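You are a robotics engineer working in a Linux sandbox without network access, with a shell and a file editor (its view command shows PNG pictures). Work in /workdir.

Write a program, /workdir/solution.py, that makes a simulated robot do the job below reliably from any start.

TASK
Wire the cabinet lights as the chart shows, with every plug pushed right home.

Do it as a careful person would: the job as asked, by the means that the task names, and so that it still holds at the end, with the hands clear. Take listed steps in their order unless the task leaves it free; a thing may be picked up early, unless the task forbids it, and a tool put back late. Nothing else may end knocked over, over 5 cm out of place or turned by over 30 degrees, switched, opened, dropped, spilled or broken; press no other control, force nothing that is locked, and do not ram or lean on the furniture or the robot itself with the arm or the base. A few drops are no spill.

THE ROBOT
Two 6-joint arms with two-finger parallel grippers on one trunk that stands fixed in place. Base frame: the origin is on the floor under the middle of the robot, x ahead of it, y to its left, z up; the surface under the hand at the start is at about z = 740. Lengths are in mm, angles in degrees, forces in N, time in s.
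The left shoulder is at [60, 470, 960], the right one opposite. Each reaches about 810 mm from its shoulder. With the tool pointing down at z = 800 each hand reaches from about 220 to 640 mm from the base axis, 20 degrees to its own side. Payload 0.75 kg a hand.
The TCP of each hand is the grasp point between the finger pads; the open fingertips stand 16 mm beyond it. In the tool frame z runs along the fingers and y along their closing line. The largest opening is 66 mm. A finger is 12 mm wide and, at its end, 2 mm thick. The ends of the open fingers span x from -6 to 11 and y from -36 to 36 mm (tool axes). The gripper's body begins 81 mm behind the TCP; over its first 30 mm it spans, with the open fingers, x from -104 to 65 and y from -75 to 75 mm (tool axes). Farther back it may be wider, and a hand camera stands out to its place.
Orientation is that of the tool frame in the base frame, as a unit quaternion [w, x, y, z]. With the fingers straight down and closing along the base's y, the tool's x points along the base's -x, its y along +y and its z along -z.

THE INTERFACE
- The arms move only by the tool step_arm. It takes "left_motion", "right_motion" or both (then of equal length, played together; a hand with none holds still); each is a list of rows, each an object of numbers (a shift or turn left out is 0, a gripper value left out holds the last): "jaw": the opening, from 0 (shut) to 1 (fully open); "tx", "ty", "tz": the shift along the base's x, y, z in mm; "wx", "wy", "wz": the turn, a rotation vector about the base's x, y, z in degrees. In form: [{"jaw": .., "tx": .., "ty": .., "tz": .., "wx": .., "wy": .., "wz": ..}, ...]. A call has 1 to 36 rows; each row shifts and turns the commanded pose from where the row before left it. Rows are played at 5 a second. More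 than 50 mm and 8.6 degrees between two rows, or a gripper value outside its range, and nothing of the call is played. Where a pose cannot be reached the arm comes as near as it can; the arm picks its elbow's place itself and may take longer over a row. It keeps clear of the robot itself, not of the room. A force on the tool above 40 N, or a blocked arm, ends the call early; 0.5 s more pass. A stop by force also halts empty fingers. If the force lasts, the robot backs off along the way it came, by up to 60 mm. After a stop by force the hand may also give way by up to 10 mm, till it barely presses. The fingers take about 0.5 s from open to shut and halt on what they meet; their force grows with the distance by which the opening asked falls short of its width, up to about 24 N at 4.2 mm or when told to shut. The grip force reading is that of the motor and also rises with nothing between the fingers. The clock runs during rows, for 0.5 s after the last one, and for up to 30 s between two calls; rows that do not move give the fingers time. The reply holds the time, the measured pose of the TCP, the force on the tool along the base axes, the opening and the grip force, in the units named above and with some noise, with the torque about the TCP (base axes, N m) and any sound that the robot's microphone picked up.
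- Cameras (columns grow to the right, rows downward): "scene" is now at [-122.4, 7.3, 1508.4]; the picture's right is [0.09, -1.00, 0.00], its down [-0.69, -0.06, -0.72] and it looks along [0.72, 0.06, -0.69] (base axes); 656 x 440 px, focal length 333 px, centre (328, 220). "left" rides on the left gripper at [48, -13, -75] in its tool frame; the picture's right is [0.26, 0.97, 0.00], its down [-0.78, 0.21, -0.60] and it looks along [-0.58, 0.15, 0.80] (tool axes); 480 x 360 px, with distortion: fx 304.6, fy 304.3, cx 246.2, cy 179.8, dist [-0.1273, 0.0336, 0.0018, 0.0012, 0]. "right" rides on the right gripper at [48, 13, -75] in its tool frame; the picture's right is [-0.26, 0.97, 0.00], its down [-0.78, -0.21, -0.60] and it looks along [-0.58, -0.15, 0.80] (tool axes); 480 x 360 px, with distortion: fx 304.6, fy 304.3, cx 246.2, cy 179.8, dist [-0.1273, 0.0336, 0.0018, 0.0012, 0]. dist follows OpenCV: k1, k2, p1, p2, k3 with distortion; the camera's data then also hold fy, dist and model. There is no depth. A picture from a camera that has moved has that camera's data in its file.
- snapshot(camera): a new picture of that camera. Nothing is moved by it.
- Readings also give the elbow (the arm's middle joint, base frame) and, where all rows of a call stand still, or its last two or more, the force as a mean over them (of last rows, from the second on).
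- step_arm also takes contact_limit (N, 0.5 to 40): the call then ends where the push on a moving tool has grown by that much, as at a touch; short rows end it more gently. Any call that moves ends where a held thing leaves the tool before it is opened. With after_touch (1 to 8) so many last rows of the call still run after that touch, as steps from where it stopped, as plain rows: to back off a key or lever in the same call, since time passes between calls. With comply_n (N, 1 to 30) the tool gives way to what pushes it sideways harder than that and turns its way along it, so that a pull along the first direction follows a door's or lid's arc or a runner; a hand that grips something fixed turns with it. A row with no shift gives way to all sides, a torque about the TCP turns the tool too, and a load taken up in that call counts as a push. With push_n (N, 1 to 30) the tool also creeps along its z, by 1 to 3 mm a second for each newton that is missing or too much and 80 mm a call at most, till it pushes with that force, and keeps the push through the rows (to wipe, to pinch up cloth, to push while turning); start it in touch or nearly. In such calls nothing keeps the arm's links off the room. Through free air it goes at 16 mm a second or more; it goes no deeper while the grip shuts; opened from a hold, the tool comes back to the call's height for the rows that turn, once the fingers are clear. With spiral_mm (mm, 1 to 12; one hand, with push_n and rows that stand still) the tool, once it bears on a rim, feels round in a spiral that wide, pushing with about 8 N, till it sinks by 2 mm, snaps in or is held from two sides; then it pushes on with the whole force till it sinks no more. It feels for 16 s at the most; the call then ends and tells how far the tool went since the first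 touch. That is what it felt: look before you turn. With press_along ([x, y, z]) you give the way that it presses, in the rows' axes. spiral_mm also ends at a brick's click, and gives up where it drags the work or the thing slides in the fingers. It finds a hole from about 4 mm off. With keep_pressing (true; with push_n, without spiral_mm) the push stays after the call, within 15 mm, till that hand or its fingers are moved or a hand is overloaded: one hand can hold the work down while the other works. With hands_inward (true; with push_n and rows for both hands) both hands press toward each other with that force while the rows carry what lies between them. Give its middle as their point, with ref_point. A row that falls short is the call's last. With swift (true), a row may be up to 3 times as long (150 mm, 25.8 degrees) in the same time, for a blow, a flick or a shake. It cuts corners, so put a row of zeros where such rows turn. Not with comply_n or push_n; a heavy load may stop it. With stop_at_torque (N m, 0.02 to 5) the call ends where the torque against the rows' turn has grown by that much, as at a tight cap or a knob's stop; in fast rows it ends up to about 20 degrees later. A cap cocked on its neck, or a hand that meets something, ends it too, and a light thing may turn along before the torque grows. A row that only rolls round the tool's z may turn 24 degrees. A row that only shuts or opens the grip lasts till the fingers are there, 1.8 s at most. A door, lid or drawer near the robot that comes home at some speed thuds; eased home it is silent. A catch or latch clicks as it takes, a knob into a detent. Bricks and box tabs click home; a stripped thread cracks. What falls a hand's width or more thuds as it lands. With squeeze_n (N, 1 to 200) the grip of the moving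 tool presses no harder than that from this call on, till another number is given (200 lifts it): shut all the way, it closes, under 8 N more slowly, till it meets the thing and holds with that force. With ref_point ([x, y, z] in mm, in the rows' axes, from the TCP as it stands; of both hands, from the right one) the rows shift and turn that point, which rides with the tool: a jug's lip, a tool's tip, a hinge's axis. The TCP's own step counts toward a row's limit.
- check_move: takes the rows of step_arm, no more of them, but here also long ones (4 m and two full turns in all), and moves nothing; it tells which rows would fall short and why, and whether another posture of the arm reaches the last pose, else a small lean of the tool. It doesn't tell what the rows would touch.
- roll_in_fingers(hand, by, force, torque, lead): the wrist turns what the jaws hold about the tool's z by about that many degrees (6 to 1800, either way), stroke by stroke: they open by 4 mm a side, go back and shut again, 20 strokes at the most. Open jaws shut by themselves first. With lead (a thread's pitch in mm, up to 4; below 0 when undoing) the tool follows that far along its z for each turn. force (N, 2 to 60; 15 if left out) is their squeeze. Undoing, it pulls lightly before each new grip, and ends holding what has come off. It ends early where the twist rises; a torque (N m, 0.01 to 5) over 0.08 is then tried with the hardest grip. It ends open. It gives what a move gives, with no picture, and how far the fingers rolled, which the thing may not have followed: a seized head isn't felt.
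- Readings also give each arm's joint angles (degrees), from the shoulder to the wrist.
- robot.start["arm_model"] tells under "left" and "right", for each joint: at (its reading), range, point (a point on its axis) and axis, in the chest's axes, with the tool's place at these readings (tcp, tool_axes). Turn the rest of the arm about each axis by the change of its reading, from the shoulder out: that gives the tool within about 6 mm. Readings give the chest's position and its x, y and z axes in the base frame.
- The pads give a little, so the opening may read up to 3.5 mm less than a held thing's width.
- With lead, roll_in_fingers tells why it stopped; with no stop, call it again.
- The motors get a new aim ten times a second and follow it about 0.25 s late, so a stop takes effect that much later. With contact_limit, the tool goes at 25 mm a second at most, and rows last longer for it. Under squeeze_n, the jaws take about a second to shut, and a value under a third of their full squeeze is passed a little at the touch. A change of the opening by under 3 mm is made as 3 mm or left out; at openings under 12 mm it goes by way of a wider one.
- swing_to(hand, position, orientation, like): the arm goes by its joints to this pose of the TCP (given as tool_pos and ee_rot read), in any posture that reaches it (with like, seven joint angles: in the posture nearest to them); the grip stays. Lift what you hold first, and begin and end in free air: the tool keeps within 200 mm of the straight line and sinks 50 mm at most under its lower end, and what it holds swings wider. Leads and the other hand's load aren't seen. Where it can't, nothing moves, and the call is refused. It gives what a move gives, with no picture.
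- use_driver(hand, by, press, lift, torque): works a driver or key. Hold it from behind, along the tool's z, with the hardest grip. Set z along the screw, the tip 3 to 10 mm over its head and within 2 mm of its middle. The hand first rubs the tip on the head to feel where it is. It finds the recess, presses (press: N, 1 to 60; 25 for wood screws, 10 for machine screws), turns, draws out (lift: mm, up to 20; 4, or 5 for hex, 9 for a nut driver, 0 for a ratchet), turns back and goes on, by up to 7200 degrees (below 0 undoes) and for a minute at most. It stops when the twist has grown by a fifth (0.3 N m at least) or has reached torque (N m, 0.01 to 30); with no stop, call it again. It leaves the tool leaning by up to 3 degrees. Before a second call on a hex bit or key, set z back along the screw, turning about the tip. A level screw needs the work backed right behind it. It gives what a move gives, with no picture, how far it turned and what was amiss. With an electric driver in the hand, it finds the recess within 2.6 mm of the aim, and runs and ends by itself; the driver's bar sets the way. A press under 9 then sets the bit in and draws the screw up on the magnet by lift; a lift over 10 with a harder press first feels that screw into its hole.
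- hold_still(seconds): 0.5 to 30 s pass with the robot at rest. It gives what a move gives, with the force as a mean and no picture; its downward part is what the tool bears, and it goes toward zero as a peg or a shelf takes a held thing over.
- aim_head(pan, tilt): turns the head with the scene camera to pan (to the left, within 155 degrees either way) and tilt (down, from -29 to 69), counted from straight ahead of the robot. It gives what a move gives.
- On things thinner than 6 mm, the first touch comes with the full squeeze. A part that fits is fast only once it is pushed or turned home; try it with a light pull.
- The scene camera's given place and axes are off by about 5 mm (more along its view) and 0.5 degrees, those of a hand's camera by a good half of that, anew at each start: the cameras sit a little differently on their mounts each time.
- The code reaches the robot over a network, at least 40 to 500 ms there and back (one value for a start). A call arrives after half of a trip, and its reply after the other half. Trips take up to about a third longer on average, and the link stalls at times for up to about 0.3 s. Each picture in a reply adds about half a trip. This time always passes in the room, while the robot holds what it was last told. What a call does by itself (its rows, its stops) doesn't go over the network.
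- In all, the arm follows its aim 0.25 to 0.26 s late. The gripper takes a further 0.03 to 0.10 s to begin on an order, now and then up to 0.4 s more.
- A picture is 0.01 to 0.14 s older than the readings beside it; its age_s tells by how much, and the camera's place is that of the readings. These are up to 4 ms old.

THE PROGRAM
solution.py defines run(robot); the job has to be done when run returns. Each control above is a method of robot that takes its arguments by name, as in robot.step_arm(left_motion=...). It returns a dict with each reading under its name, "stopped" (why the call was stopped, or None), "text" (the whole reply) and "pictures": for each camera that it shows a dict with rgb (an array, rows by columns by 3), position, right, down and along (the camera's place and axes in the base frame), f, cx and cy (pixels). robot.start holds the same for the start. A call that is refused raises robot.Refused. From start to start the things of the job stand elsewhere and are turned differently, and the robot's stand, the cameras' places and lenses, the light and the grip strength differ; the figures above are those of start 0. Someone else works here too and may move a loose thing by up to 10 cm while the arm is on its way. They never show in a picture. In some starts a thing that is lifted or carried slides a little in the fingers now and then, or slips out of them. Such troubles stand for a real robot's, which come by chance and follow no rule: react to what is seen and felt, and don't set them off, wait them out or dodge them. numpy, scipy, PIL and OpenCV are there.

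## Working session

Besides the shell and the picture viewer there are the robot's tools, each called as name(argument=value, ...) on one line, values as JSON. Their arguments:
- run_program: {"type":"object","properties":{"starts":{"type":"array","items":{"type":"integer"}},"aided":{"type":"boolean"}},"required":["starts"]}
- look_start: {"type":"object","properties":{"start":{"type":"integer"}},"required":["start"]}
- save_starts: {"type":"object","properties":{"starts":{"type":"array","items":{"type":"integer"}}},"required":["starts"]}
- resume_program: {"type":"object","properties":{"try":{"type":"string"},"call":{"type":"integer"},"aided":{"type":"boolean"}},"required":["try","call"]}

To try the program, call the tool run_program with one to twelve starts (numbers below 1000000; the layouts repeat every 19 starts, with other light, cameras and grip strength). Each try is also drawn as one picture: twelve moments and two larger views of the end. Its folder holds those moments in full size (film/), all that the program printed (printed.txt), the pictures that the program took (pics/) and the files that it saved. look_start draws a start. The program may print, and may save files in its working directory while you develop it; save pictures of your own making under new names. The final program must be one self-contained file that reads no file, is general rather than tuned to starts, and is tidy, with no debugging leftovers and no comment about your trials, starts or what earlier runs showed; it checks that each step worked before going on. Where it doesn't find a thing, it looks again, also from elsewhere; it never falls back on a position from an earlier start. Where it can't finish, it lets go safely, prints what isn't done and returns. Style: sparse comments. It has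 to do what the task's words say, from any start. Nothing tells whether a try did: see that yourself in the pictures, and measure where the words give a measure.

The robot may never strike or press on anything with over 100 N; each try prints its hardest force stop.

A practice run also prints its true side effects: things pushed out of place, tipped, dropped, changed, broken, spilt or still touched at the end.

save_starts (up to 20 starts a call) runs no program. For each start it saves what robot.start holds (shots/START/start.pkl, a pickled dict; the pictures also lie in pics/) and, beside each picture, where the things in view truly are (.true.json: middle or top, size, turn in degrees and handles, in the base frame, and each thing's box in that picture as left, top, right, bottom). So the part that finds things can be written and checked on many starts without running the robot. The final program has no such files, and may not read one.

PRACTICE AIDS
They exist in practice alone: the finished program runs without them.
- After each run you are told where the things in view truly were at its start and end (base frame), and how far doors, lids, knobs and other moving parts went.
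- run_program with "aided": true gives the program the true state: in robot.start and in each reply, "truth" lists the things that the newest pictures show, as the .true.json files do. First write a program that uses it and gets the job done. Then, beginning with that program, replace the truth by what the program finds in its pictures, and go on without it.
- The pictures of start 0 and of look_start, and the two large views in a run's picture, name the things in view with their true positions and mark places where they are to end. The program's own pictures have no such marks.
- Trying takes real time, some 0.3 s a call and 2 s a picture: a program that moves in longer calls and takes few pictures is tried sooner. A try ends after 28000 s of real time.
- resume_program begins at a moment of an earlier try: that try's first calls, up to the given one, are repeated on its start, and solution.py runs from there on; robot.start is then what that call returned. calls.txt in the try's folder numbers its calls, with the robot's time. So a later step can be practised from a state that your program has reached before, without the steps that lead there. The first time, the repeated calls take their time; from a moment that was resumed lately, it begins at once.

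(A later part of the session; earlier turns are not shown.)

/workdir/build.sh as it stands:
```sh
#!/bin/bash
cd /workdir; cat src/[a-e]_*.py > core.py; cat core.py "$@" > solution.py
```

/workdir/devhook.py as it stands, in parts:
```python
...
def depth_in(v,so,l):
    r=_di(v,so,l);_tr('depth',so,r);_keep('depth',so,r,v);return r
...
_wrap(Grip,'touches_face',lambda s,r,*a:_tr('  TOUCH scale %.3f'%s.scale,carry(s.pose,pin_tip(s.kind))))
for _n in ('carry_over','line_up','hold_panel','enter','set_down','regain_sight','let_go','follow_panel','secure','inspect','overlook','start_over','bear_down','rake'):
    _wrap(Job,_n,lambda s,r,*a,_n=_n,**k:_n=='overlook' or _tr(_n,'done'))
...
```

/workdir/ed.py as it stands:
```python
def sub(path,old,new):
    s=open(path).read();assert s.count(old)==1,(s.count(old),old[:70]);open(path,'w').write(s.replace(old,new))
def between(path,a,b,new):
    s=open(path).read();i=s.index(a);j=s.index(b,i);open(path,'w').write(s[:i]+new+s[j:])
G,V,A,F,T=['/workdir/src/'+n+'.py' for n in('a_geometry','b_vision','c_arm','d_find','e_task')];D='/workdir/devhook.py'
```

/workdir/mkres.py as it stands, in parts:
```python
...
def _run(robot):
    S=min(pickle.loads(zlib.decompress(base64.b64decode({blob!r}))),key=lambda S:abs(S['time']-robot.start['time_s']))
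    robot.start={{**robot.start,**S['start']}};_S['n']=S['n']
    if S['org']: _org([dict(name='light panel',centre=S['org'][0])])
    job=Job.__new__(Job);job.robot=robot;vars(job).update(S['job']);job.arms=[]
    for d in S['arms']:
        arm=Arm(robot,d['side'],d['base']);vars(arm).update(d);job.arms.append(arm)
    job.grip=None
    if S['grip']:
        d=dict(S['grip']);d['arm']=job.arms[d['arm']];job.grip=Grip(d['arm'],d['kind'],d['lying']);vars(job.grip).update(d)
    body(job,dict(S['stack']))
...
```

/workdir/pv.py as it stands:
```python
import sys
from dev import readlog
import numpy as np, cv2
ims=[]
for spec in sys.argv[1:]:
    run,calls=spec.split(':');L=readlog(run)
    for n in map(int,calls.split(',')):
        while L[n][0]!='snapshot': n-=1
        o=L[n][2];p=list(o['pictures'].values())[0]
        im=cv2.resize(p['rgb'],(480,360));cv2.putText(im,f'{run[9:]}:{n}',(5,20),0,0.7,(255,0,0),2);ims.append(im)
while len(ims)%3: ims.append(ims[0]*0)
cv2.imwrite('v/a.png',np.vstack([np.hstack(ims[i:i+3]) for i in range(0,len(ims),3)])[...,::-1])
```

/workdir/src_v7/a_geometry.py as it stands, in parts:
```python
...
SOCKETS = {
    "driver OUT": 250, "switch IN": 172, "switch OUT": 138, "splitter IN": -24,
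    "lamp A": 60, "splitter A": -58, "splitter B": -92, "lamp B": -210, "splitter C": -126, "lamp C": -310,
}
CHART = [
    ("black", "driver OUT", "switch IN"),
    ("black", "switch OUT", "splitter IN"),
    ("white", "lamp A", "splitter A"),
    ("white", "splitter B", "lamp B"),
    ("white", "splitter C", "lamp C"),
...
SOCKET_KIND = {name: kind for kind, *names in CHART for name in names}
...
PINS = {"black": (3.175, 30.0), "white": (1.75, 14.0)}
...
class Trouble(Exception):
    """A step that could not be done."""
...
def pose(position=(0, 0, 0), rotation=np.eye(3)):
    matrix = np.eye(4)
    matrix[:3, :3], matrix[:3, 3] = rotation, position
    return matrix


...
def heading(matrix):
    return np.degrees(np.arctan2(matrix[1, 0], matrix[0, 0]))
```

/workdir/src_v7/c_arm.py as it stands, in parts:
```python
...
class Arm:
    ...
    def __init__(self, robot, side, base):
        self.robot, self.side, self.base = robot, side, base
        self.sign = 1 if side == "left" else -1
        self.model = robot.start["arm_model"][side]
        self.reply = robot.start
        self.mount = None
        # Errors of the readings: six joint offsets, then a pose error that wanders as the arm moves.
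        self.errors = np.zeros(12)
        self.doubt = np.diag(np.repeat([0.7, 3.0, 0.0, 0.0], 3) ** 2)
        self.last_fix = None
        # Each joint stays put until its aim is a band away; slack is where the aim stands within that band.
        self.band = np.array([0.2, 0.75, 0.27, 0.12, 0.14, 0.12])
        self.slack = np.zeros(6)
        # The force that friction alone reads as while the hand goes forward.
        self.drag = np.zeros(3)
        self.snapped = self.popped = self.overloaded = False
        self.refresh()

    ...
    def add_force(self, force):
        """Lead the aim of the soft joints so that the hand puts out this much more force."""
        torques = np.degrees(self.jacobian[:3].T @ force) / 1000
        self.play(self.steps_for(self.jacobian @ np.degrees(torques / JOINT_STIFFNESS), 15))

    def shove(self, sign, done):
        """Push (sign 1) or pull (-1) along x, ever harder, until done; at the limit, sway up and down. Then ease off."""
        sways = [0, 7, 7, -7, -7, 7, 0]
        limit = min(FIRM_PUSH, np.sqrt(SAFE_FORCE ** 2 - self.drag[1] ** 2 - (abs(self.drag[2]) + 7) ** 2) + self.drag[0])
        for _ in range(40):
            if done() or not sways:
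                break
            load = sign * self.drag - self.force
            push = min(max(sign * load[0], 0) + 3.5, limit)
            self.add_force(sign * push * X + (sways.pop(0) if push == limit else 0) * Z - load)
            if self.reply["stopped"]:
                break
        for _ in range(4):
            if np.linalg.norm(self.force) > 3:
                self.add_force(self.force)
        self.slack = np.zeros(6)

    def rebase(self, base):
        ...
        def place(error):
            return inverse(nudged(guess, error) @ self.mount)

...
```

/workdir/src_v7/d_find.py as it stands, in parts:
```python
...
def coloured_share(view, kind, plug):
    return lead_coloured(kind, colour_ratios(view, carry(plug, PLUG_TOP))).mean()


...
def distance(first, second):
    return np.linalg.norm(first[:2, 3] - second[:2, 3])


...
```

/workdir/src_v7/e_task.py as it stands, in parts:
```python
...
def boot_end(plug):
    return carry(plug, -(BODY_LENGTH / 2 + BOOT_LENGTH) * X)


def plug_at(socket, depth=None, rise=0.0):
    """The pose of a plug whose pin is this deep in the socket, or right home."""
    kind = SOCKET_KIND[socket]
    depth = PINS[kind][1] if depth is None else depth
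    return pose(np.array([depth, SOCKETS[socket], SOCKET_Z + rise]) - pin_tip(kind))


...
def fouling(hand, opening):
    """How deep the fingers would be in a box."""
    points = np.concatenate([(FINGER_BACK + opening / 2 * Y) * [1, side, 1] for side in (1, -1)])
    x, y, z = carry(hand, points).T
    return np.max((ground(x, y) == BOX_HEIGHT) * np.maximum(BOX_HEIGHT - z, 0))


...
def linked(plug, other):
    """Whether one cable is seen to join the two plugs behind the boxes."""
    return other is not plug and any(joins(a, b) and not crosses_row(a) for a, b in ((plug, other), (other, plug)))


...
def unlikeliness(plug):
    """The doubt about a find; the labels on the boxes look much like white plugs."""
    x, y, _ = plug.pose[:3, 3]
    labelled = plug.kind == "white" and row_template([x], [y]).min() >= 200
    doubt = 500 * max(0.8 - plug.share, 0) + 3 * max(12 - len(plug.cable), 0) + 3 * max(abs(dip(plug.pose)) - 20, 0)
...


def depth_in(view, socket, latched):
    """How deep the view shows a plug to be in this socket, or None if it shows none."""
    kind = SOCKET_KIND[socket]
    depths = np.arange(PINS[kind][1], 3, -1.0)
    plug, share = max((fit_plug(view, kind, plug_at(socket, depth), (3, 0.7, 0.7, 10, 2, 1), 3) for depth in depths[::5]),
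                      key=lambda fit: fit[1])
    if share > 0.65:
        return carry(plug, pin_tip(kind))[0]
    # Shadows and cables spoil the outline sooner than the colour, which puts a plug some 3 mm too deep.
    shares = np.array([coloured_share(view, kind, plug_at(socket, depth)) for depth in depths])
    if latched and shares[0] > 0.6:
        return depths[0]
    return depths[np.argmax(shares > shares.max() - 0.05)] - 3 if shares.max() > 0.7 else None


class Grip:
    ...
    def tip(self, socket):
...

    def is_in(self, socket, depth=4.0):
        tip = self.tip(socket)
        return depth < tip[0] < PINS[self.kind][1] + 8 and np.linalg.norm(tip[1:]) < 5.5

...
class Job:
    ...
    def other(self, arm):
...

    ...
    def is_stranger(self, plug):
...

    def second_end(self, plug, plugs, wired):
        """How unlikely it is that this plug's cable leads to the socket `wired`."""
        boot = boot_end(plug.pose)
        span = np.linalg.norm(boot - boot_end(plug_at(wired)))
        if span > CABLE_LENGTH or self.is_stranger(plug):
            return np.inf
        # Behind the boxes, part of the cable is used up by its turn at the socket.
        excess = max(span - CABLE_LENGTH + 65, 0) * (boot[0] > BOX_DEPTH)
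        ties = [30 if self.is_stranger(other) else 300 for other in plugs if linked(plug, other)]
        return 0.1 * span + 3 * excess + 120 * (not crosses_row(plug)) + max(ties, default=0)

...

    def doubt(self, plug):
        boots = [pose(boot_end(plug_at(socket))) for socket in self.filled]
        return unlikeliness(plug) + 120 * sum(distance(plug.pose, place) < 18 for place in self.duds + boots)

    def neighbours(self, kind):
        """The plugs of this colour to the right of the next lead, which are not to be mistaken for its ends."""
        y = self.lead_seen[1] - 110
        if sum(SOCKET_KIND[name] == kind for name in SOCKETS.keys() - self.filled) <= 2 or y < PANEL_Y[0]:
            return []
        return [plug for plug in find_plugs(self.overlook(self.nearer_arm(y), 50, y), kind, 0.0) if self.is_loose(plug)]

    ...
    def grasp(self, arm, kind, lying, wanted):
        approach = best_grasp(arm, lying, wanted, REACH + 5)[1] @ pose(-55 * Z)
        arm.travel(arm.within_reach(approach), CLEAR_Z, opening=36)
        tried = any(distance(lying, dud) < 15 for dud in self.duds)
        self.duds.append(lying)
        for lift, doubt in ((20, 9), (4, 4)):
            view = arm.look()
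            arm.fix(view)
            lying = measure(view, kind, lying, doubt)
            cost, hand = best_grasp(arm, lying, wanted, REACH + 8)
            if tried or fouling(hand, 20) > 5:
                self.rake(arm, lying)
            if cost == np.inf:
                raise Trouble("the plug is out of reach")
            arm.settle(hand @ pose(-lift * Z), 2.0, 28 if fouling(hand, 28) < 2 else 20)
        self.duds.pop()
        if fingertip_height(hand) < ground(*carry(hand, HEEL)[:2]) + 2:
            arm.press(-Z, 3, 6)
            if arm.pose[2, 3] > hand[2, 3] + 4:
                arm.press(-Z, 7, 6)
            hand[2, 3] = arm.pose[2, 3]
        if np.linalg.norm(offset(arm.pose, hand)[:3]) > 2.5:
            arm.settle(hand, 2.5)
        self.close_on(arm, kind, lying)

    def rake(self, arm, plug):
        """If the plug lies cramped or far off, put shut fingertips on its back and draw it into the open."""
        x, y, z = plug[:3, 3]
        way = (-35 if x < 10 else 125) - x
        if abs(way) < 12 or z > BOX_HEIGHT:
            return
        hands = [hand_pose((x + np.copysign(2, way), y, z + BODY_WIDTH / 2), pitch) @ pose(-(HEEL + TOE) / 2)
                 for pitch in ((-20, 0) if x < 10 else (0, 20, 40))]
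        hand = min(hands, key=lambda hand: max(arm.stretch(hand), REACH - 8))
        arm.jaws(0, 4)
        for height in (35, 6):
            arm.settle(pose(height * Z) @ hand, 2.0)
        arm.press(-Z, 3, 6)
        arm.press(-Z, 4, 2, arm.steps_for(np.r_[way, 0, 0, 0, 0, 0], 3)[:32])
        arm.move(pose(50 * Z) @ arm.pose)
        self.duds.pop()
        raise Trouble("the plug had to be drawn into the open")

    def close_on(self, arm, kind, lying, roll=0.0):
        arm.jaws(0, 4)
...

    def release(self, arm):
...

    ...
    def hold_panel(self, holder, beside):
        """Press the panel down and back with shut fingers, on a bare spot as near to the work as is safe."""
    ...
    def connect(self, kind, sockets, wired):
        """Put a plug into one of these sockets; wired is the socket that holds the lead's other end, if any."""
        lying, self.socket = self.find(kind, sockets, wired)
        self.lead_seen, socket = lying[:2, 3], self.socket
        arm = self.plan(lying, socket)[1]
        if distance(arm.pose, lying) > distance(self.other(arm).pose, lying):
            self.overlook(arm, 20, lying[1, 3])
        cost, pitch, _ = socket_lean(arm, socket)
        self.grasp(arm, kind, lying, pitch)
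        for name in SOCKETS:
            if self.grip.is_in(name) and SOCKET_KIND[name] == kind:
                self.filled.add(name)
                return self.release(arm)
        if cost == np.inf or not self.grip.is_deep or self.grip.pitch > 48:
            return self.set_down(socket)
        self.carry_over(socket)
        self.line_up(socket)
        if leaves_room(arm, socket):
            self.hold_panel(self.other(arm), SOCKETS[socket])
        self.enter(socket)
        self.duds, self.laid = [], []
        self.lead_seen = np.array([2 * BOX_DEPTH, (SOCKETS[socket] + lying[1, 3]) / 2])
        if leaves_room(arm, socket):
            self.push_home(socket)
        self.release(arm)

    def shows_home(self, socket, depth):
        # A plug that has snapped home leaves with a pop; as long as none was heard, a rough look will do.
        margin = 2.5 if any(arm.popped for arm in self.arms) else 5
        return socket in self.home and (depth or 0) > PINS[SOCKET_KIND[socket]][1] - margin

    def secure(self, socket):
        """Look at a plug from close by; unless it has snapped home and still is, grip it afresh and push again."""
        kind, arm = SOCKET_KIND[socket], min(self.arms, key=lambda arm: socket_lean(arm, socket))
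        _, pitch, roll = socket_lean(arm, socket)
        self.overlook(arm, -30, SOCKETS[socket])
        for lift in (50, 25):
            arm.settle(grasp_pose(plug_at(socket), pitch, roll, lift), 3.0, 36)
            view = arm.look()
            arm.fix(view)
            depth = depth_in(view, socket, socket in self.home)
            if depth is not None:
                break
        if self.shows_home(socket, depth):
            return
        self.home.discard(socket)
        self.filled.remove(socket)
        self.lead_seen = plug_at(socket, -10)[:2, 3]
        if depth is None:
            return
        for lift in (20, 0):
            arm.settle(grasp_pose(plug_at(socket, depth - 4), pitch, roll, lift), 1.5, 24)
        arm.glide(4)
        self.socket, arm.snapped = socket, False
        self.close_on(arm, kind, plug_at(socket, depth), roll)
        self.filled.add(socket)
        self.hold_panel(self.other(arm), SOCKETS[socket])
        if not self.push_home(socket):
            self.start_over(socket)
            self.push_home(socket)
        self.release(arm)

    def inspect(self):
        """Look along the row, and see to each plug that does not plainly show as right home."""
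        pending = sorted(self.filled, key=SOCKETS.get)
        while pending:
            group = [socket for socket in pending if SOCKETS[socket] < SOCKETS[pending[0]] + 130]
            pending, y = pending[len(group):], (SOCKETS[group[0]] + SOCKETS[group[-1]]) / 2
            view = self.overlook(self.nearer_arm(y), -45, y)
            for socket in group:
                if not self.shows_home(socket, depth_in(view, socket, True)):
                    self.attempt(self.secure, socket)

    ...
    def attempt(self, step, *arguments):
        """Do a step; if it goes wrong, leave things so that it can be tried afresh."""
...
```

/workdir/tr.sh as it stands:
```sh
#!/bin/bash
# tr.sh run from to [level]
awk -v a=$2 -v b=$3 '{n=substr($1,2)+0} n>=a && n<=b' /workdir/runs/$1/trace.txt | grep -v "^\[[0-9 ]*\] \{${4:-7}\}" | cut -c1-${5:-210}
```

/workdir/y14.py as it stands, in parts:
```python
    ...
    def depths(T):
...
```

```bash
cd /workdir; cat > e1.py <<'E'
from ed import *
sub(T,'''    # Shadows and cables spoil the outline sooner than the colour, which puts a plug some 3 mm too deep.
    shares = np.array([coloured_share(view, kind, plug_at(socket, depth)) for depth in depths])
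    if latched and shares[0] > 0.6:
        return depths[0]
''','''    if latched:
        return depths[0]
    # Shadows and cables spoil the outline sooner than the colour, which puts a plug some 3 mm too deep.
    shares = np.array([coloured_share(view, kind, plug_at(socket, depth)) for depth in depths])
''')
sub(T,'''    """How deep the view shows a plug to be in this socket, or None if it shows none."""''',
'''    """How deep the view shows a plug to be in this socket, or None. Only a clear outline gainsays a latched one."""''')
between(T,'    def shows_home(','    def secure(','''    def is_latched(self, socket):
        """A plug that has snapped home leaves only with a pop."""
        return socket in self.home and not any(arm.popped for arm in self.arms)

    def shows_home(self, socket, depth):
        return socket in self.home and (depth or 0) > PINS[SOCKET_KIND[socket]][1] - (5 if self.is_latched(socket) else 2.5)

''')
sub(T,'depth_in(view, socket, socket in self.home)','depth_in(view, socket, self.is_latched(socket))')
sub(T,'depth_in(view, socket, True)','depth_in(view, socket, self.is_latched(socket))')
sub(T,'''        self.socket, arm.snapped = socket, False
        self.close_on(arm, kind, plug_at(socket, depth), roll)
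        self.filled.add(socket)
        self.hold_panel(self.other(arm), SOCKETS[socket])
''','''        self.close_on(arm, kind, plug_at(socket, depth), roll)
        self.reseat(socket)

    def reseat(self, socket):
        """Push home a gripped plug that is in its socket already; if it will not snap, draw it out and begin again."""
        arm = self.grip.arm
        self.socket, arm.snapped = socket, False
        self.filled.add(socket)
        self.hold_panel(self.other(arm), SOCKETS[socket])
''')
sub(T,'''        for name in SOCKETS:
            if self.grip.is_in(name) and SOCKET_KIND[name] == kind:
                self.filled.add(name)
                return self.release(arm)
''','''        for name in SOCKETS:
            if self.grip.is_in(name, 2, 13) and SOCKET_KIND[name] == kind and abs(heading(self.grip.pose)) < 25:
                return self.reseat(name) if name in sockets else self.release(arm)
''')
sub(T,'''    def is_in(self, socket, depth=4.0):''','''    def is_in(self, socket, depth=4.0, play=5.5):''')
sub(T,'np.linalg.norm(tip[1:]) < 5.5','np.linalg.norm(tip[1:]) < play')
sub(T,'''        ties = [30 if self.is_stranger(other) else 300 for other in plugs if linked(plug, other)]''',
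'''        ties = [30 if self.is_stranger(other) or self.doubt(other) > 100 else 300 for other in plugs if linked(plug, other)]''')
between(T,'    def doubt(self, plug):','    def neighbours(','''    def tries(self, place):
        return sum(np.linalg.norm(place[:3, 3] - dud[:3, 3]) < 17 for dud in self.duds)

    def doubt(self, plug):
        """The cable's bend behind a plug that is in may look like another plug."""
        bends = sum(distance(plug.pose, pose(boot_end(plug_at(socket)) - 10 * X)) < 24 for socket in self.filled)
        return unlikeliness(plug) + 120 * (self.tries(plug.pose) + min(bends, 1))

''')
sub(T,'''        tried = any(distance(lying, dud) < 15 for dud in self.duds)
        self.duds.append(lying)
''','''        tries = self.tries(lying)
        self.duds.append(lying)
''')
sub(T,'''            if tried or fouling(hand, 20) > 5:
''','''            if (tries + (fouling(hand, 20) > 5)) % 2:
''')
sub(T,'''        self.duds.pop()
        raise Trouble("the plug had''','''        raise Trouble("the plug had''')
sub(A,'''        sways = [0, 7, 7, -7, -7, 7, 0]
''','''        sways, popped = [0, 7, 7, -7, -7, 7, 0], self.popped
''')
sub(A,'''                self.add_force(self.force)
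        self.slack = np.zeros(6)
''','''                self.add_force(self.force)
        self.slack, self.popped = np.zeros(6), popped
''')
sub(A,'''        self.snapped = self.popped = self.overloaded = False
''','''        # popped: some plug other than the one being shoved was heard to come loose.
        self.snapped = self.popped = self.overloaded = False
''')
sub(D,"'bear_down','rake')","'bear_down','rake','reseat')")
E
python e1.py; ./build.sh devhook.py; sed -i "s/job.grip=Grip(d\['arm'\],d\['kind'\],d\['lying'\])/job.grip=Grip(d['arm'],d['kind'],d['lying'],0)/" mkres.py; ls states; ls *.py | tr '\n' ' '; cat > body_lead.py <<'E'
def body(job,stack):
    n=stack['wire_lead']['number'];kind,*ends=CHART[n]
    job.grip=None
    for _ in range(6):
        sockets=[s for s in ends if s not in job.filled]
        if sockets: job.attempt(job.connect,kind,sockets,next((s for s in ends if s in job.filled),None))
    print(job.home)
E
python mkres.py body_lead.py 022_start115:403 022_start117:470
```

```text
019_start101_319.pkl
019_start112_432.pkl
019_start96_286.pkl
019_start98_285.pkl
022_start115_403.pkl
022_start117_470.pkl
an1.py b1.py core.py d1.py dev.py devhook.py draw.py e1.py e2.py e3.py ed.py en.py ev.py exp1.py exp2.py exp3.py exp4.py exp5.py exp6.py fin.py fit2.py fitfinger.py fitmodel.py fr.py heard.py ins.py k1.py k2.py k3.py k4.py k5.py k6.py logwrap.py m1.py m2.py m3.py mkexp.py mkres.py mont.py odd.py plot.py pm.py probe1.py pv.py replay.py smoke.py solution.py t1.py t2.py t3.py t9.py vw.py y1.py y10.py y11.py y12.py y13.py y14.py y15.py y16.py y17.py y18.py y19.py y2.py y3.py y4.py y5.py y6.py y7.py y8.py y9.py z1.py z2.py z3.py z4.py z5.py z6.py z7.py 022_start115:403 540.9 ['park', 'overlook', 'connect', 'attempt', 'wire_lead', '<genexpr>', 'wire']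 splitter A
022_start117:470 777.5 ['park', 'overlook', 'connect', 'attempt', 'wire_lead', '<genexpr>', 'wire'] lamp A
```

resume_program(try="022_start115", call=403, aided=true)

```text
start 115: the program ran to its end; ended at 822 s after 176 calls; force stops 2, the hardest at 40 N; side effects: cl panel is still touched; cl white2 lead is still touched; picture: runs/024_start115/film.png
truly, at the start (base frame, mm): black lead middle [413.0, 300.0, 761.0]; black plug middle [512.0, 340.0, 764.0], turned -90.0 degrees; black plug middle [512.0, 260.0, 764.0], turned -90.0 degrees; black lead middle [413.0, 155.0, 761.0]; black plug middle [512.0, 195.0, 764.0], turned -90.0 degrees; black plug middle [512.0, 115.0, 764.0], turned -90.0 degrees; white lead middle [413.0, 10.0, 761.0]; white plug middle [504.0, 50.0, 764.0], turned -90.0 degrees; white plug middle [504.0, -30.0, 764.0], turned -90.0 degrees; white lead middle [413.0, -135.0, 761.0]; white plug middle [504.0, -95.0, 764.0], turned -90.0 degrees; white plug middle [504.0, -175.0, 764.0], turned -90.0 degrees; white lead middle [413.0, -280.0, 761.0]; white plug middle [504.0, -240.0, 764.0], turned -90.0 degrees; white plug middle [504.0, -320.0, 764.0], turned -90.0 degrees; light panel middle [353.0, 10.0, 762.0], turned -90.0 degrees
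truly, at the end (base frame, mm): black lead middle [257.0, 221.0, 789.0]; black plug middle [289.0, 271.0, 771.0], turned 90.0 degrees; black plug middle [288.0, 193.0, 771.0], turned -90.0 degrees; black lead middle [199.0, 92.0, 763.0]; black plug middle [289.0, 159.0, 771.0], turned -90.0 degrees; black plug middle [289.0, -3.0, 771.0], turned -90.0 degrees; white lead middle [250.0, 17.0, 799.0]; white plug middle [281.0, 81.0, 771.0], turned -90.0 degrees; white plug middle [275.0, -37.0, 771.0], turned 120.0 degrees; white lead middle [412.0, -152.0, 761.0]; white plug middle [497.0, -96.0, 764.0], turned -78.0 degrees; white lead middle [413.0, -280.0, 761.0]; light panel middle [355.0, 11.0, 762.0], turned -90.0 degrees; wiring chart middle [669.0, 52.0, 873.0], turned -89.0 degrees; orange t-shirt middle [388.0, 548.0, 784.0], its own corners (two of the hem, then the upper outer ends) [[380.0, 642.0, 743.0], [406.0, 538.0, 742.0], [259.0, 629.0, 752.0], [447.0, 617.0, 741.0]], the middle of its top edge [356.0, 438.0, 745.0], 12% lying open
the left hand was stopped on its way
the plug had to be drawn into the open
{'lamp A', 'switch IN', 'splitter IN', 'driver OUT', 'switch OUT'}
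```

resume_program(try="022_start117", call=470, aided=true)

```text
start 117: the program ran to its end; ended at 934 s after 74 calls; force stops 0; side effects: cl panel is still touched; picture: runs/025_start117/film.png
truly, at the start (base frame, mm): black lead middle [413.0, 250.0, 761.0]; black plug middle [512.0, 290.0, 764.0], turned -90.0 degrees; black plug middle [512.0, 210.0, 764.0], turned -90.0 degrees; black lead middle [413.0, 105.0, 761.0]; black plug middle [512.0, 145.0, 764.0], turned -90.0 degrees; black plug middle [512.0, 65.0, 764.0], turned -90.0 degrees; white lead middle [413.0, -40.0, 761.0]; white plug middle [504.0, 0.0, 764.0], turned -90.0 degrees; white plug middle [504.0, -80.0, 764.0], turned -90.0 degrees; white lead middle [413.0, -185.0, 761.0]; white plug middle [504.0, -145.0, 764.0], turned -90.0 degrees; white plug middle [504.0, -225.0, 764.0], turned -90.0 degrees; white lead middle [413.0, -330.0, 761.0]; white plug middle [504.0, -290.0, 764.0], turned -90.0 degrees; white plug middle [504.0, -370.0, 764.0], turned -90.0 degrees; light panel middle [353.0, -40.0, 762.0], turned -90.0 degrees
truly, at the end (base frame, mm): black lead middle [255.0, 171.0, 788.0]; black plug middle [288.0, 221.0, 771.0], turned 90.0 degrees; black plug middle [289.0, 143.0, 771.0], turned -90.0 degrees; black lead middle [257.0, 13.0, 772.0]; black plug middle [287.0, 108.0, 771.0], turned 90.0 degrees; black plug middle [288.0, -53.0, 771.0], turned -90.0 degrees; white lead middle [301.0, -122.0, 779.0]; white plug middle [371.0, -118.0, 770.0], turned 118.0 degrees; white plug middle [280.0, -87.0, 771.0], turned 90.0 degrees; white lead middle [413.0, -185.0, 761.0]; white plug middle [504.0, -145.0, 764.0], turned -90.0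 degrees; white plug middle [504.0, -225.0, 764.0], turned -90.0 degrees; white lead middle [259.0, -79.0, 776.0]; white plug middle [281.0, 31.0, 771.0], turned -90.0 degrees; white plug middle [366.0, -194.0, 771.0], turned -133.0 degrees; light panel middle [354.0, -39.0, 762.0], turned -90.0 degrees
the plug is not where it was
{'switch OUT', 'switch IN', 'driver OUT', 'splitter A', 'splitter IN', 'lamp A'}
```

```bash
cd /workdir; ./tr.sh 025_start117 470 520 5 260; echo; ./tr.sh 024_start115 403 600 5 200 | grep -v "plugs [-0-9.]*$" | cut -c1-190
```

```text
[473 785] plugs 0.0 [ 210.6 -194.8    6.5] h-0 d-0 0.87 79 [1]; [ 210.1 -115.2    6.5] h-1 d-0 0.80 79 [0]; [ 86.4 -90.4  -2.8] h69 d2 0.58 22 [];
[473 785] plugs 24.6
[473 785] plugs -18.0
[475 794] plugs 0.0 [ 210.1 -340.5    6.5] h-1 d0 0.99 15 []; [ 209.7 -195.5    6.5] h0 d-0 0.89 79 [2]; [ 209.4 -115.9    6.5] h-0 d-0 0.82 79 [1];
[475 794] plugs 24.6
[475 794] plugs -18.0
[477 802] plugs 0.0 [ 209.1 -194.9    6.5] h-2 d0 0.99 79 [3]; [-12.6 -57.5   6.5] h1 d0 0.98 72 []; [ 209.6 -259.4    6.5] h-1 d0 0.96 28 []; [ 208.3 -115.4    6.5] h0 d0 0.82 79 []; [ 85.8 -89.1  -1.5] h70 d3 0.70 73 [1];
[477 802] FIND ('white', ['lamp A'], 'splitter A') [ 85.8 -89.1  -1.5] h70 d3 lamp A
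[479 809] grasp TROUBLE the plug is not where it was
[479 809] connect TROUBLE the plug is not where it was
[481 812] let_go done
[483 815] plugs 0.0 [ 210.6 -115.3    6.5] h-0 d-0 0.97 79 [1]; [ 211.  -195.2    6.5] h-2 d-0 0.92 50 [];
[483 815] plugs 24.6 [59.5 53.3 31.7] h73 d27 0.57 49 []; [  61.4 -222.7   34.6] h-83 d29 0.56 20 [];
[483 815] plugs -18.0
[485 826] plugs 0.0 [ 211.5 -342.4    6.5] h-1 d-0 0.98 15 []; [ 211.2 -196.4    6.5] h0 d-0 0.93 30 []; [ 210.6 -116.4    6.5] h-1 d0 0.76 27 [];
[485 826] plugs 24.6
[485 826] plugs -18.0
[487 833] plugs 0.0 [-12.7 -57.5   6.5] h1 d0 1.00 71 []; [ 208.5 -194.4    6.5] h-1 d0 0.96 49 []; [ 209.1 -258.8    6.5] h-1 d0 0.96 27 []; [ 207.7 -115.3    6.5] h0 d0 0.84 79 [1];
[487 833] plugs 24.6
[487 833] plugs -18.0
[489 843] plugs 0.0 [-11.4 -57.5   6.5] h0 d0 0.98 72 [];
[489 843] plugs 24.6 [  56.1 -182.    31.1] h93 d0 0.54 30 [];
[489 843] plugs -18.0
[491 853] plugs 0.0
[491 853] plugs 24.6 [  10.2 -121.4   32.3] h-89 d39 0.85 25 [];
[491 853] plugs -18.0
[493 864] plugs 0.0 [ 208.6 -258.4    6.5] h-2 d-0 0.97 73 [];
[493 864] FIND ('white', ['lamp A'], 'splitter A') [ 208.6 -258.4    6.5] h-2 d-0 lamp A
[495 873]   measure [ 211.5 -260.6    6.5] h-0 d0 | err [0.5 0.4 0.5] true d0
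[500 878]   measure [ 211.2 -260.7    6.5] h-0 d-0 | err [0.2 0.3 0.5] true d0
[503 883]    press right 3 [500.5, -295.1, 774.1] [-8.37, -3.33, 5.82]
[505 884] grasp right r0 12.0 p4 share 0.58 [-2.5 -0.1 10.3] [ 212.7 -261.6    6.3] h-0 d0 | err [ 0.7  0.4 -0.7] true d0
[508 894] carry_over done
[511 897] line_up done
[515 904]    press left 5 [389.1, 227.8, 771.3] [-5.72, 4.2, 6.27]
[516 906]    press left 20 [392.1, 224.6, 771.4] [0.27, 2.58, 20.46]
[516 906] bear_down done
[516 906] hold_panel done
[517 907]    drag [ -5.4 -12.3   1.6]

[405 542] plugs 0.0 [-64.3 -53.7   6.5] h-70 d-0 0.97 63 []; [ 198.5 -115.3    6.5] h12 d-0 0.96 25 [];
[405 542] FIND ('white', ['splitter A'], 'lamp A') [-64.3 -53.7   6.5] h-70 d-0 splitter A
[410 556]   measure [-64.6 -53.3   7.2] h-71 d1 | err [ 0.1 -0.1 -0.8] true d2
[411 558]    !! left left hand out of reach, approached as far as the arm can: row 2 (row 2: the arm would meet the robot's body; short by 15.0 mm and 2.0 degrees)
[411 558] settle TROUBLE the left hand was stopped on its way
[411 558] grasp TROUBLE the left hand was stopped on its way
[411 558] connect TROUBLE the left hand was stopped on its way
[413 560] let_go done
[416 568] plugs 0.0 [ 198.9 -115.6    6.5] h11 d-0 0.98 25 []; [-65.8 -54.1   6.5] h-67 d-0 0.95 39 [];
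[416 568] plugs 24.6 [  41.9 -120.8   37.4] h-82 d29 0.70 20 []; [   6.8 -313.8   31.1] h-94 d-0 0.56 6 [];
[418 577] plugs 0.0 [-65.5 -54.3   6.5] h-67 d-0 0.92 46 [];
[418 577] plugs 24.6 [  43.4 -123.5   29.2] h-75 d26 0.80 19 [];
[420 585] plugs 0.0 [ 201.3 -116.1    6.5] h12 d0 0.84 60 [];
[420 585] FIND ('white', ['splitter A'], 'lamp A') [-65.8 -54.1   6.5] h-67 d-0 splitter A
[422 591]   measure [-66.1 -53.9   6.5] h-67 d0 | err [-0.4  0.3 -0.5] true d0
[432 605]    press right 3 [235.8, -33.1, 785.3] [3.47, 5.89, -0.52]
[433 608]    press right 4 [261.7, -32.3, 769.6] [-7.76, -10.72, 8.63]
[434 610] rake TROUBLE the plug had to be drawn into the open
[434 610] grasp TROUBLE the plug had to be drawn into the open
[434 610] connect TROUBLE the plug had to be drawn into the open
[435 614] let_go done
[437 618] plugs 0.0 [ 198.8 -115.6    6.5] h12 d-0 0.97 26 []; [-65.1 -55.1   6.1] h-71 d0 0.97 21 [];
[437 618] plugs 24.6 [  41.8 -120.4   38.7] h-80 d29 0.70 20 [];
[439 627] plugs 0.0 [-64.4 -55.1   5.4] h-72 d-0 0.97 42 [];
[439 627] plugs 24.6 [  44.  -124.5   28.3] h107 d-21 0.76 39 [];
[441 636] plugs 0.0 [ 201.  -116.     6.5] h11 d-0 0.92 59 [];
[441 636] plugs 24.6 [  60.8 -221.1   33.9] h-84 d26 0.57 20 [];
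[443 644] plugs 0.0 [ 209.2 -256.9    6.5] h-1 d0 1.00 29 []; [ 209.1 -335.7    6.5] h-3 d0 0.97 12 []; [ 201.  -114.6    6.5] h12 d0 0.91 26 []; [ 168.6 -193.2    6.9] h10 d2 0.56 71 [2];
[446 658] plugs 0.0 [-12.9  60.5   6.5] h0 d-0 0.98 7 []; [-64.7 -54.9   7.4] h-71 d-1 0.85 7 [];
[448 666] plugs 0.0 [-11.4  60.7   6.5] h1 d-0 0.98 7 [];
[448 666] plugs 24.6 [ 3.2 32.8 28.6] h175 d-28 0.56 10 [];
[450 674] FIND ('white', ['splitter A'], 'lamp A') [-64.4 -55.1   5.4] h-72 d-0 splitter A
[455 686]   measure [-65.4 -54.8   7.7] h-72 d-1 | err [ 0.3  0.3 -0.3] true d1
[456 688]    !! right right hand out of reach, approached as far as the arm can: row 2 (row 2: the arm would meet the robot's body; short by 3.0 mm and 0.0 degrees)
[458 689]   measure [-65.4 -55.1   7.6] h-72 d0 | err [ 0.2  0.  -0.5] true d1
[460 692]    press right 3 [229.6, -35.9, 772.3] [-0.02, 0.9, 7.47]
[462 694] grasp right r-0 12.0 p2 share 0.64 [-1.7 -0.2  7.6] [-65.4 -56.3   8.5] h-72 d0 | err [ 1.2 -1.2 -1.6] true d0
[464 698] carry_over done
[469 703] line_up done
[473 709]    press left 5 [384.6, 162.3, 770.1] [-7.16, 6.37, 8.58]
[474 712]    press left 20 [387.3, 158.4, 769.9] [0.21, 4.18, 20.28]
[474 712] bear_down done
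[474 712] hold_panel done
[475 713]    drag [-4.3 -9.2  2.4]
[501 730]    press right 7 [267.6, -39.4, 774.4] [-10.55, -11.7, 5.28]
[503 740]    press right 10 [272.7, -38.8, 772.0] [-12.31, -7.32, 6.17] the right tool went since the first touch: [5.0, 0.7, -2.3] stopped in row 10 (right hand): it sank and bears again, o
[504 740] enter done
[522 762] NOSNAP 1
[537 778]    !! right stopped in row 3 (right hand): the force on the tool passed its limit at 40 N (the readings are from after the stop); the commanded pose is now the measured one
[538 780] NOSNAP 1
[540 782]    press left 20 [391.6, 153.5, 770.5] [1.93, 2.81, 17.17]
[540 782] bear_down done
[543 786]    drag [-4.6 -2.7  4. ]
[555 794]    press right 7 [276.1, -39.3, 772.1] [-8.67, -9.35, 5.74]
[556 794] enter done
[576 819] NOSNAP 1
[577 819] NOT HOME splitter A roll 0.0
[579 822] END real 508 cpu 68
```

```bash
cd /workdir; ./tr.sh 024_start115 466 580 9 150 | grep -v " fi[tx] " | awk 'NR<8 || NR>14'; python pv.py 024_start115:469,504,523,539,556,577
```

```text
[468 703]       settle [-0.  -0.7 -2.8 -0.1  0.  -0.1]
[469 703]     look True 0.54 held [2.9 0.1 2.5] tip [-14.2 -60.7  11.7] h0 d2 | err [-3.2  0.1  2.7] true d3
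[469 703] line_up done
[473 709]    press left 5 [384.6, 162.3, 770.1] [-7.16, 6.37, 8.58]
[474 712]    press left 20 [387.3, 158.4, 769.9] [0.21, 4.18, 20.28]
[474 712] bear_down done
[474 712] hold_panel done
[488 720]     look True 0.64 held [0.4 0.  4.9] tip [ -0.9 -59.   10.8] h-0 d-0 | err [-0.9  0.1  0.7] true d0
[490 722]     look True 0.59 held [0.4 0.  5. ] tip [ -1.1 -59.7  10.9] h-0 d-0 | err [-1.1  0.3  0.8] true d0
[492 723]     look True 0.67 held [0.4 0.  5. ] tip [ -3.3 -59.5  11.1] h0 d0 | err [-1.3  0.5  0.1] true d0
[494 724]     look True 0.65 held [0.4 0.  5. ] tip [ -1.8 -57.9  12.3] h-0 d0 | err [-0.8  0.3  0.4] true d0
[496 726]     look True 0.61 held [0.4 0.  5. ] tip [  0.7 -58.3  12.5] h0 d0 | err [-0.3  0.7  0.5] true d0
[498 727]     look True 0.50 held [0.4 0.  5. ] tip [  0.7 -58.2  12.5] h0 d0 | err [-0.3  0.8  0.5] true d0
[500 728]     look True 0.60 held [0.4 0.  5. ] tip [  0.6 -58.1  12.5] h0 d0 | err [-0.4  0.8  0.6] true d0
[501 730]    press right 7 [267.6, -39.4, 774.4] [-10.55, -11.7, 5.28]
[502 730]     look True 0.65 held [0.3 0.  5. ] tip [  0.6 -58.1  12.5] h0 d1 | err [-0.4  0.7  0.7] true d0
[503 740]    press right 10 [272.7, -38.8, 772.0] [-12.31, -7.32, 6.17] the right tool went since the first touch: [5.0, 0.7, -2.3] stopped in row 10 
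[504 740]     look True 0.07 held [0.3 0.  5. ] tip [  5.3 -57.4   9.8] h1 d2 | err [ 0.3  0.4 -0.5] true d-5
[504 740] enter done
[505 741]      shove [ -2.6 -12.1  -0.3] [-21.5 -57.6  15.7] p0.6
[506 742]      shove [ 3.3 -1.3  0.7] [-21.5 -57.4  15.6] p0.6
[507 744]      shove [ 4.9 -1.5 -0.1] [-21.5 -57.3  15.6] p0.6
[508 745]      shove [ 6.3 -4.7 -3.5] [-21.3 -57.1  15.6] p0.6
[509 746]      shove [10.4  2.  -2.5] [-20.9 -56.9  15.5] p0.6
[510 747]      shove [17.5  8.8  2.3] [-19.9 -56.9  15.8] p0.8
[511 748]      shove [20.3  2.3  0.4] [-19.8 -56.9  15.8] p0.8
[512 749]      shove [22.8 -2.6  0.2] [-19.7 -56.9  15.9] p0.8
[513 751]      shove [27.3  5.5  0.6] [-19.5 -56.8  15.9] p0.8
[514 752]      shove [25.7 -1.1  0.1] [-19.3 -56.8  15.7] p0.9
[515 753]      shove [27.5  2.6  2. ] [-19.2 -56.9  15.7] p0.8
[516 754]      shove [25.8 -1.9  2.5] [-18.4 -57.3  16. ] p1.2
[517 755]      shove [25.4 -3.5 -0.2] [-18.1 -57.3  16.1] p1.2
[518 757]      shove [25.4 -1.4 -1.2] [-17.9 -57.2  16.1] p1.3
[519 758]      shove [27.5  2.9  0.8] [-17.3 -57.   16. ] p1.3
[520 759]      shove [25.3 -3.  -1.2] [-17. -57.  16.] p1.3
[521 761]      shove [ 1.7 -9.9 -0.2] [-17.  -57.4  15.9] p1.2
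[522 762]      shove [ -4.2 -10.    3.5] [-17.  -57.5  15.9] p1.2
[522 762] NOSNAP 1
[523 762]     look True 0.01 held [0.3 0.  5. ] tip [  9.6 -57.5  10.1] h0 d1 | err [ 3.6  0.3 -0.4] true d-5
[527 766]      shove [ 0.1 -6.1  1.5] [-16.7 -57.2  16. ] p1.1
[528 768]      shove [4.1 0.5 0.4] [-16.5 -57.   15.9] p1.2
[529 769]      shove [ 7.3 -0.  -0.1] [-16.3 -56.9  15.9] p1.1
[530 770]      shove [ 7.9 -3.9 -1.1] [-16.2 -56.9  15.9] p1.1
[531 771]      shove [12.6  2.   1.7] [-16.2 -56.9  15.9] p1.2
[532 772]      shove [15.5 -0.2  0.2] [-15.9 -56.9  15.9] p1.2
[533 774]      shove [17.8  0.5 -0.8] [-15.8 -56.8  15.8] p1.2
[534 775]      shove [19.8 -1.6 -0.2] [-14.5 -56.8  15.7] p1.4
[535 776]      shove [23.8  4.3  0.9] [-12.6 -56.9  15.9] p1.5
[536 777]      shove [24.3 -1.7 -0. ] [-10.2 -57.3  16.2] p1.7
[537 778]    !! right stopped in row 3 (right hand): the force on the tool passed its limit at 40 N (the readings are from after the stop); the comman
[537 778]      shove [30.2  7.1  2.4] [-10.4 -57.6  16.2] p1.6
[538 780]      shove [-3.7 -8.   0.7] [-49.8 -45.9  15.9] p-1.3
[538 780] NOSNAP 1
[539 780]     look True 0.00 held [ 0.8 -0.   4. ] tip [-23.3 -44.9  10.7] h1 d2 | err [ 7.7  0.5 -0.2] true d1
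[540 782]    press left 20 [391.6, 153.5, 770.5] [1.93, 2.81, 17.17]
[540 782] bear_down done
[542 784]       settle [-0.2 -1.9 -0.5 -0.6 -0.1  0. ]
[543 786]    drag [-4.6 -2.7  4. ]
[544 786]     look True 0.05 held [ 0.8 -0.   4. ] tip [ -7.5 -61.6  11.8] h0 d-0 | err [6.5 0.4 0.6] true d-2
[546 787]     look True 0.01 held [ 0.8 -0.   4. ] tip [ -4.1 -60.6  11.6] h-0 d0 | err [6.9 0.5 0.6] true d-2
[548 788]     look True 0.05 held [ 0.8 -0.   4. ] tip [ -1.7 -58.1  11.7] h0 d0 | err [ 6.3 -0.2  0.7] true d-2
[550 790]     look True 0.03 held [ 0.8 -0.   4. ] tip [ -0.8 -57.8  11.6] h-0 d0 | err [6.2 0.3 0.7] true d-2
[552 791]     look True 0.01 held [ 0.8 -0.   4. ] tip [  1.9 -57.6  12. ] h0 d-0 | err [5.9 0.3 0.9] true d-2
[554 792]     look True 0.01 held [ 0.8 -0.   4. ] tip [  4.6 -58.4  11.8] h0 d0 | err [6.6 0.6 0.8] true d-2
[555 794]    press right 7 [276.1, -39.3, 772.1] [-8.67, -9.35, 5.74]
[556 794]     look True 0.02 held [ 0.8 -0.   4. ] tip [  7.5 -58.1  11.6] h0 d0 | err [6.5 0.8 0.8] true d-2
[556 794] enter done
[557 796]      shove [10.1  1.8 -1.6] [-18.6 -58.4  15.7] p0.5
[558 797]      shove [10.2 -0.8  1.2] [-14.7 -58.7  16.1] p0.8
[559 798]      shove [11.9 -1.7  1.1] [-12.3 -58.6  16.1] p0.8
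[560 799]      shove [14.5  0.1 -0.5] [-12.1 -58.4  16. ] p0.8
[561 800]      shove [18.4  0.7 -2.4] [-12.  -58.3  16. ] p0.8
[562 802]      shove [20.7 -0.9 -1.6] [-11.9 -58.2  16. ] p0.9
[563 803]      shove [22.8  0.8 -0.7] [-11.9 -58.2  16. ] p0.8
[564 804]      shove [22.  -6.5 -2.4] [-11.8 -58.1  16. ] p0.9
[565 805]      shove [27.3  3.  -0.7] [-10.9 -58.1  16.2] p1.2
[566 806]      shove [26.7  0.7 -3.3] [-10.9 -58.   16.2] p1.2
[567 808]      shove [27.1  0.7 -0.2] [-10.9 -58.   16.2] p1.2
[568 809]      shove [28.6  3.7  1. ] [-10.9 -57.9  16.1] p1.2
[569 810]      shove [27.4  1.7 -0.3] [-10.8 -57.9  16.1] p1.2
[570 811]      shove [28.2  2.5 -1.8] [-10.8 -58.   16.1] p1.2
[571 812]      shove [27.2  0.6  0.8] [-10.8 -58.   16.2] p1.2
[572 814]      shove [26.5  0.3  0.1] [-10.8 -58.   16.2] p1.2
[573 815]      shove [ -0.9 -10.7   2.7] [-10.9 -58.4  16.1] p1.1
[574 817]      shove [ -9.7 -11.4   3. ] [-11.  -58.5  16.1] p1.1
[575 818]      shove [-5.4 -5.5  1.2] [-11.  -58.3  16.2] p1.1
[576 819]      shove [-4.7 -2.2  0.4] [-10.9 -58.3  16.1] p1.1
[576 819] NOSNAP 1
[577 819]     look True 0.00 held [ 0.8 -0.   4. ] tip [ 15.3 -58.4  11.7] h0 d0 | err [ 7.3  0.6 -0.3] true d-4
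[577 819] NOT HOME splitter A roll 0.0
[579 822] END real 508 cpu 68Traceback (most recent call last):
  File "/workdir/pv.py", line 8, in <module>
    while L[n][0]!='snapshot': n-=1
          ~^^^
IndexError: list index out of range
```

```bash
cd /workdir; python pv.py 024_start115:$((458-403)),$((469-403)),$((502-403)),$((504-403)),$((523-403)),$((526-403)),$((539-403)),$((556-403)),$((577-403))
```

```text
(no output)
```

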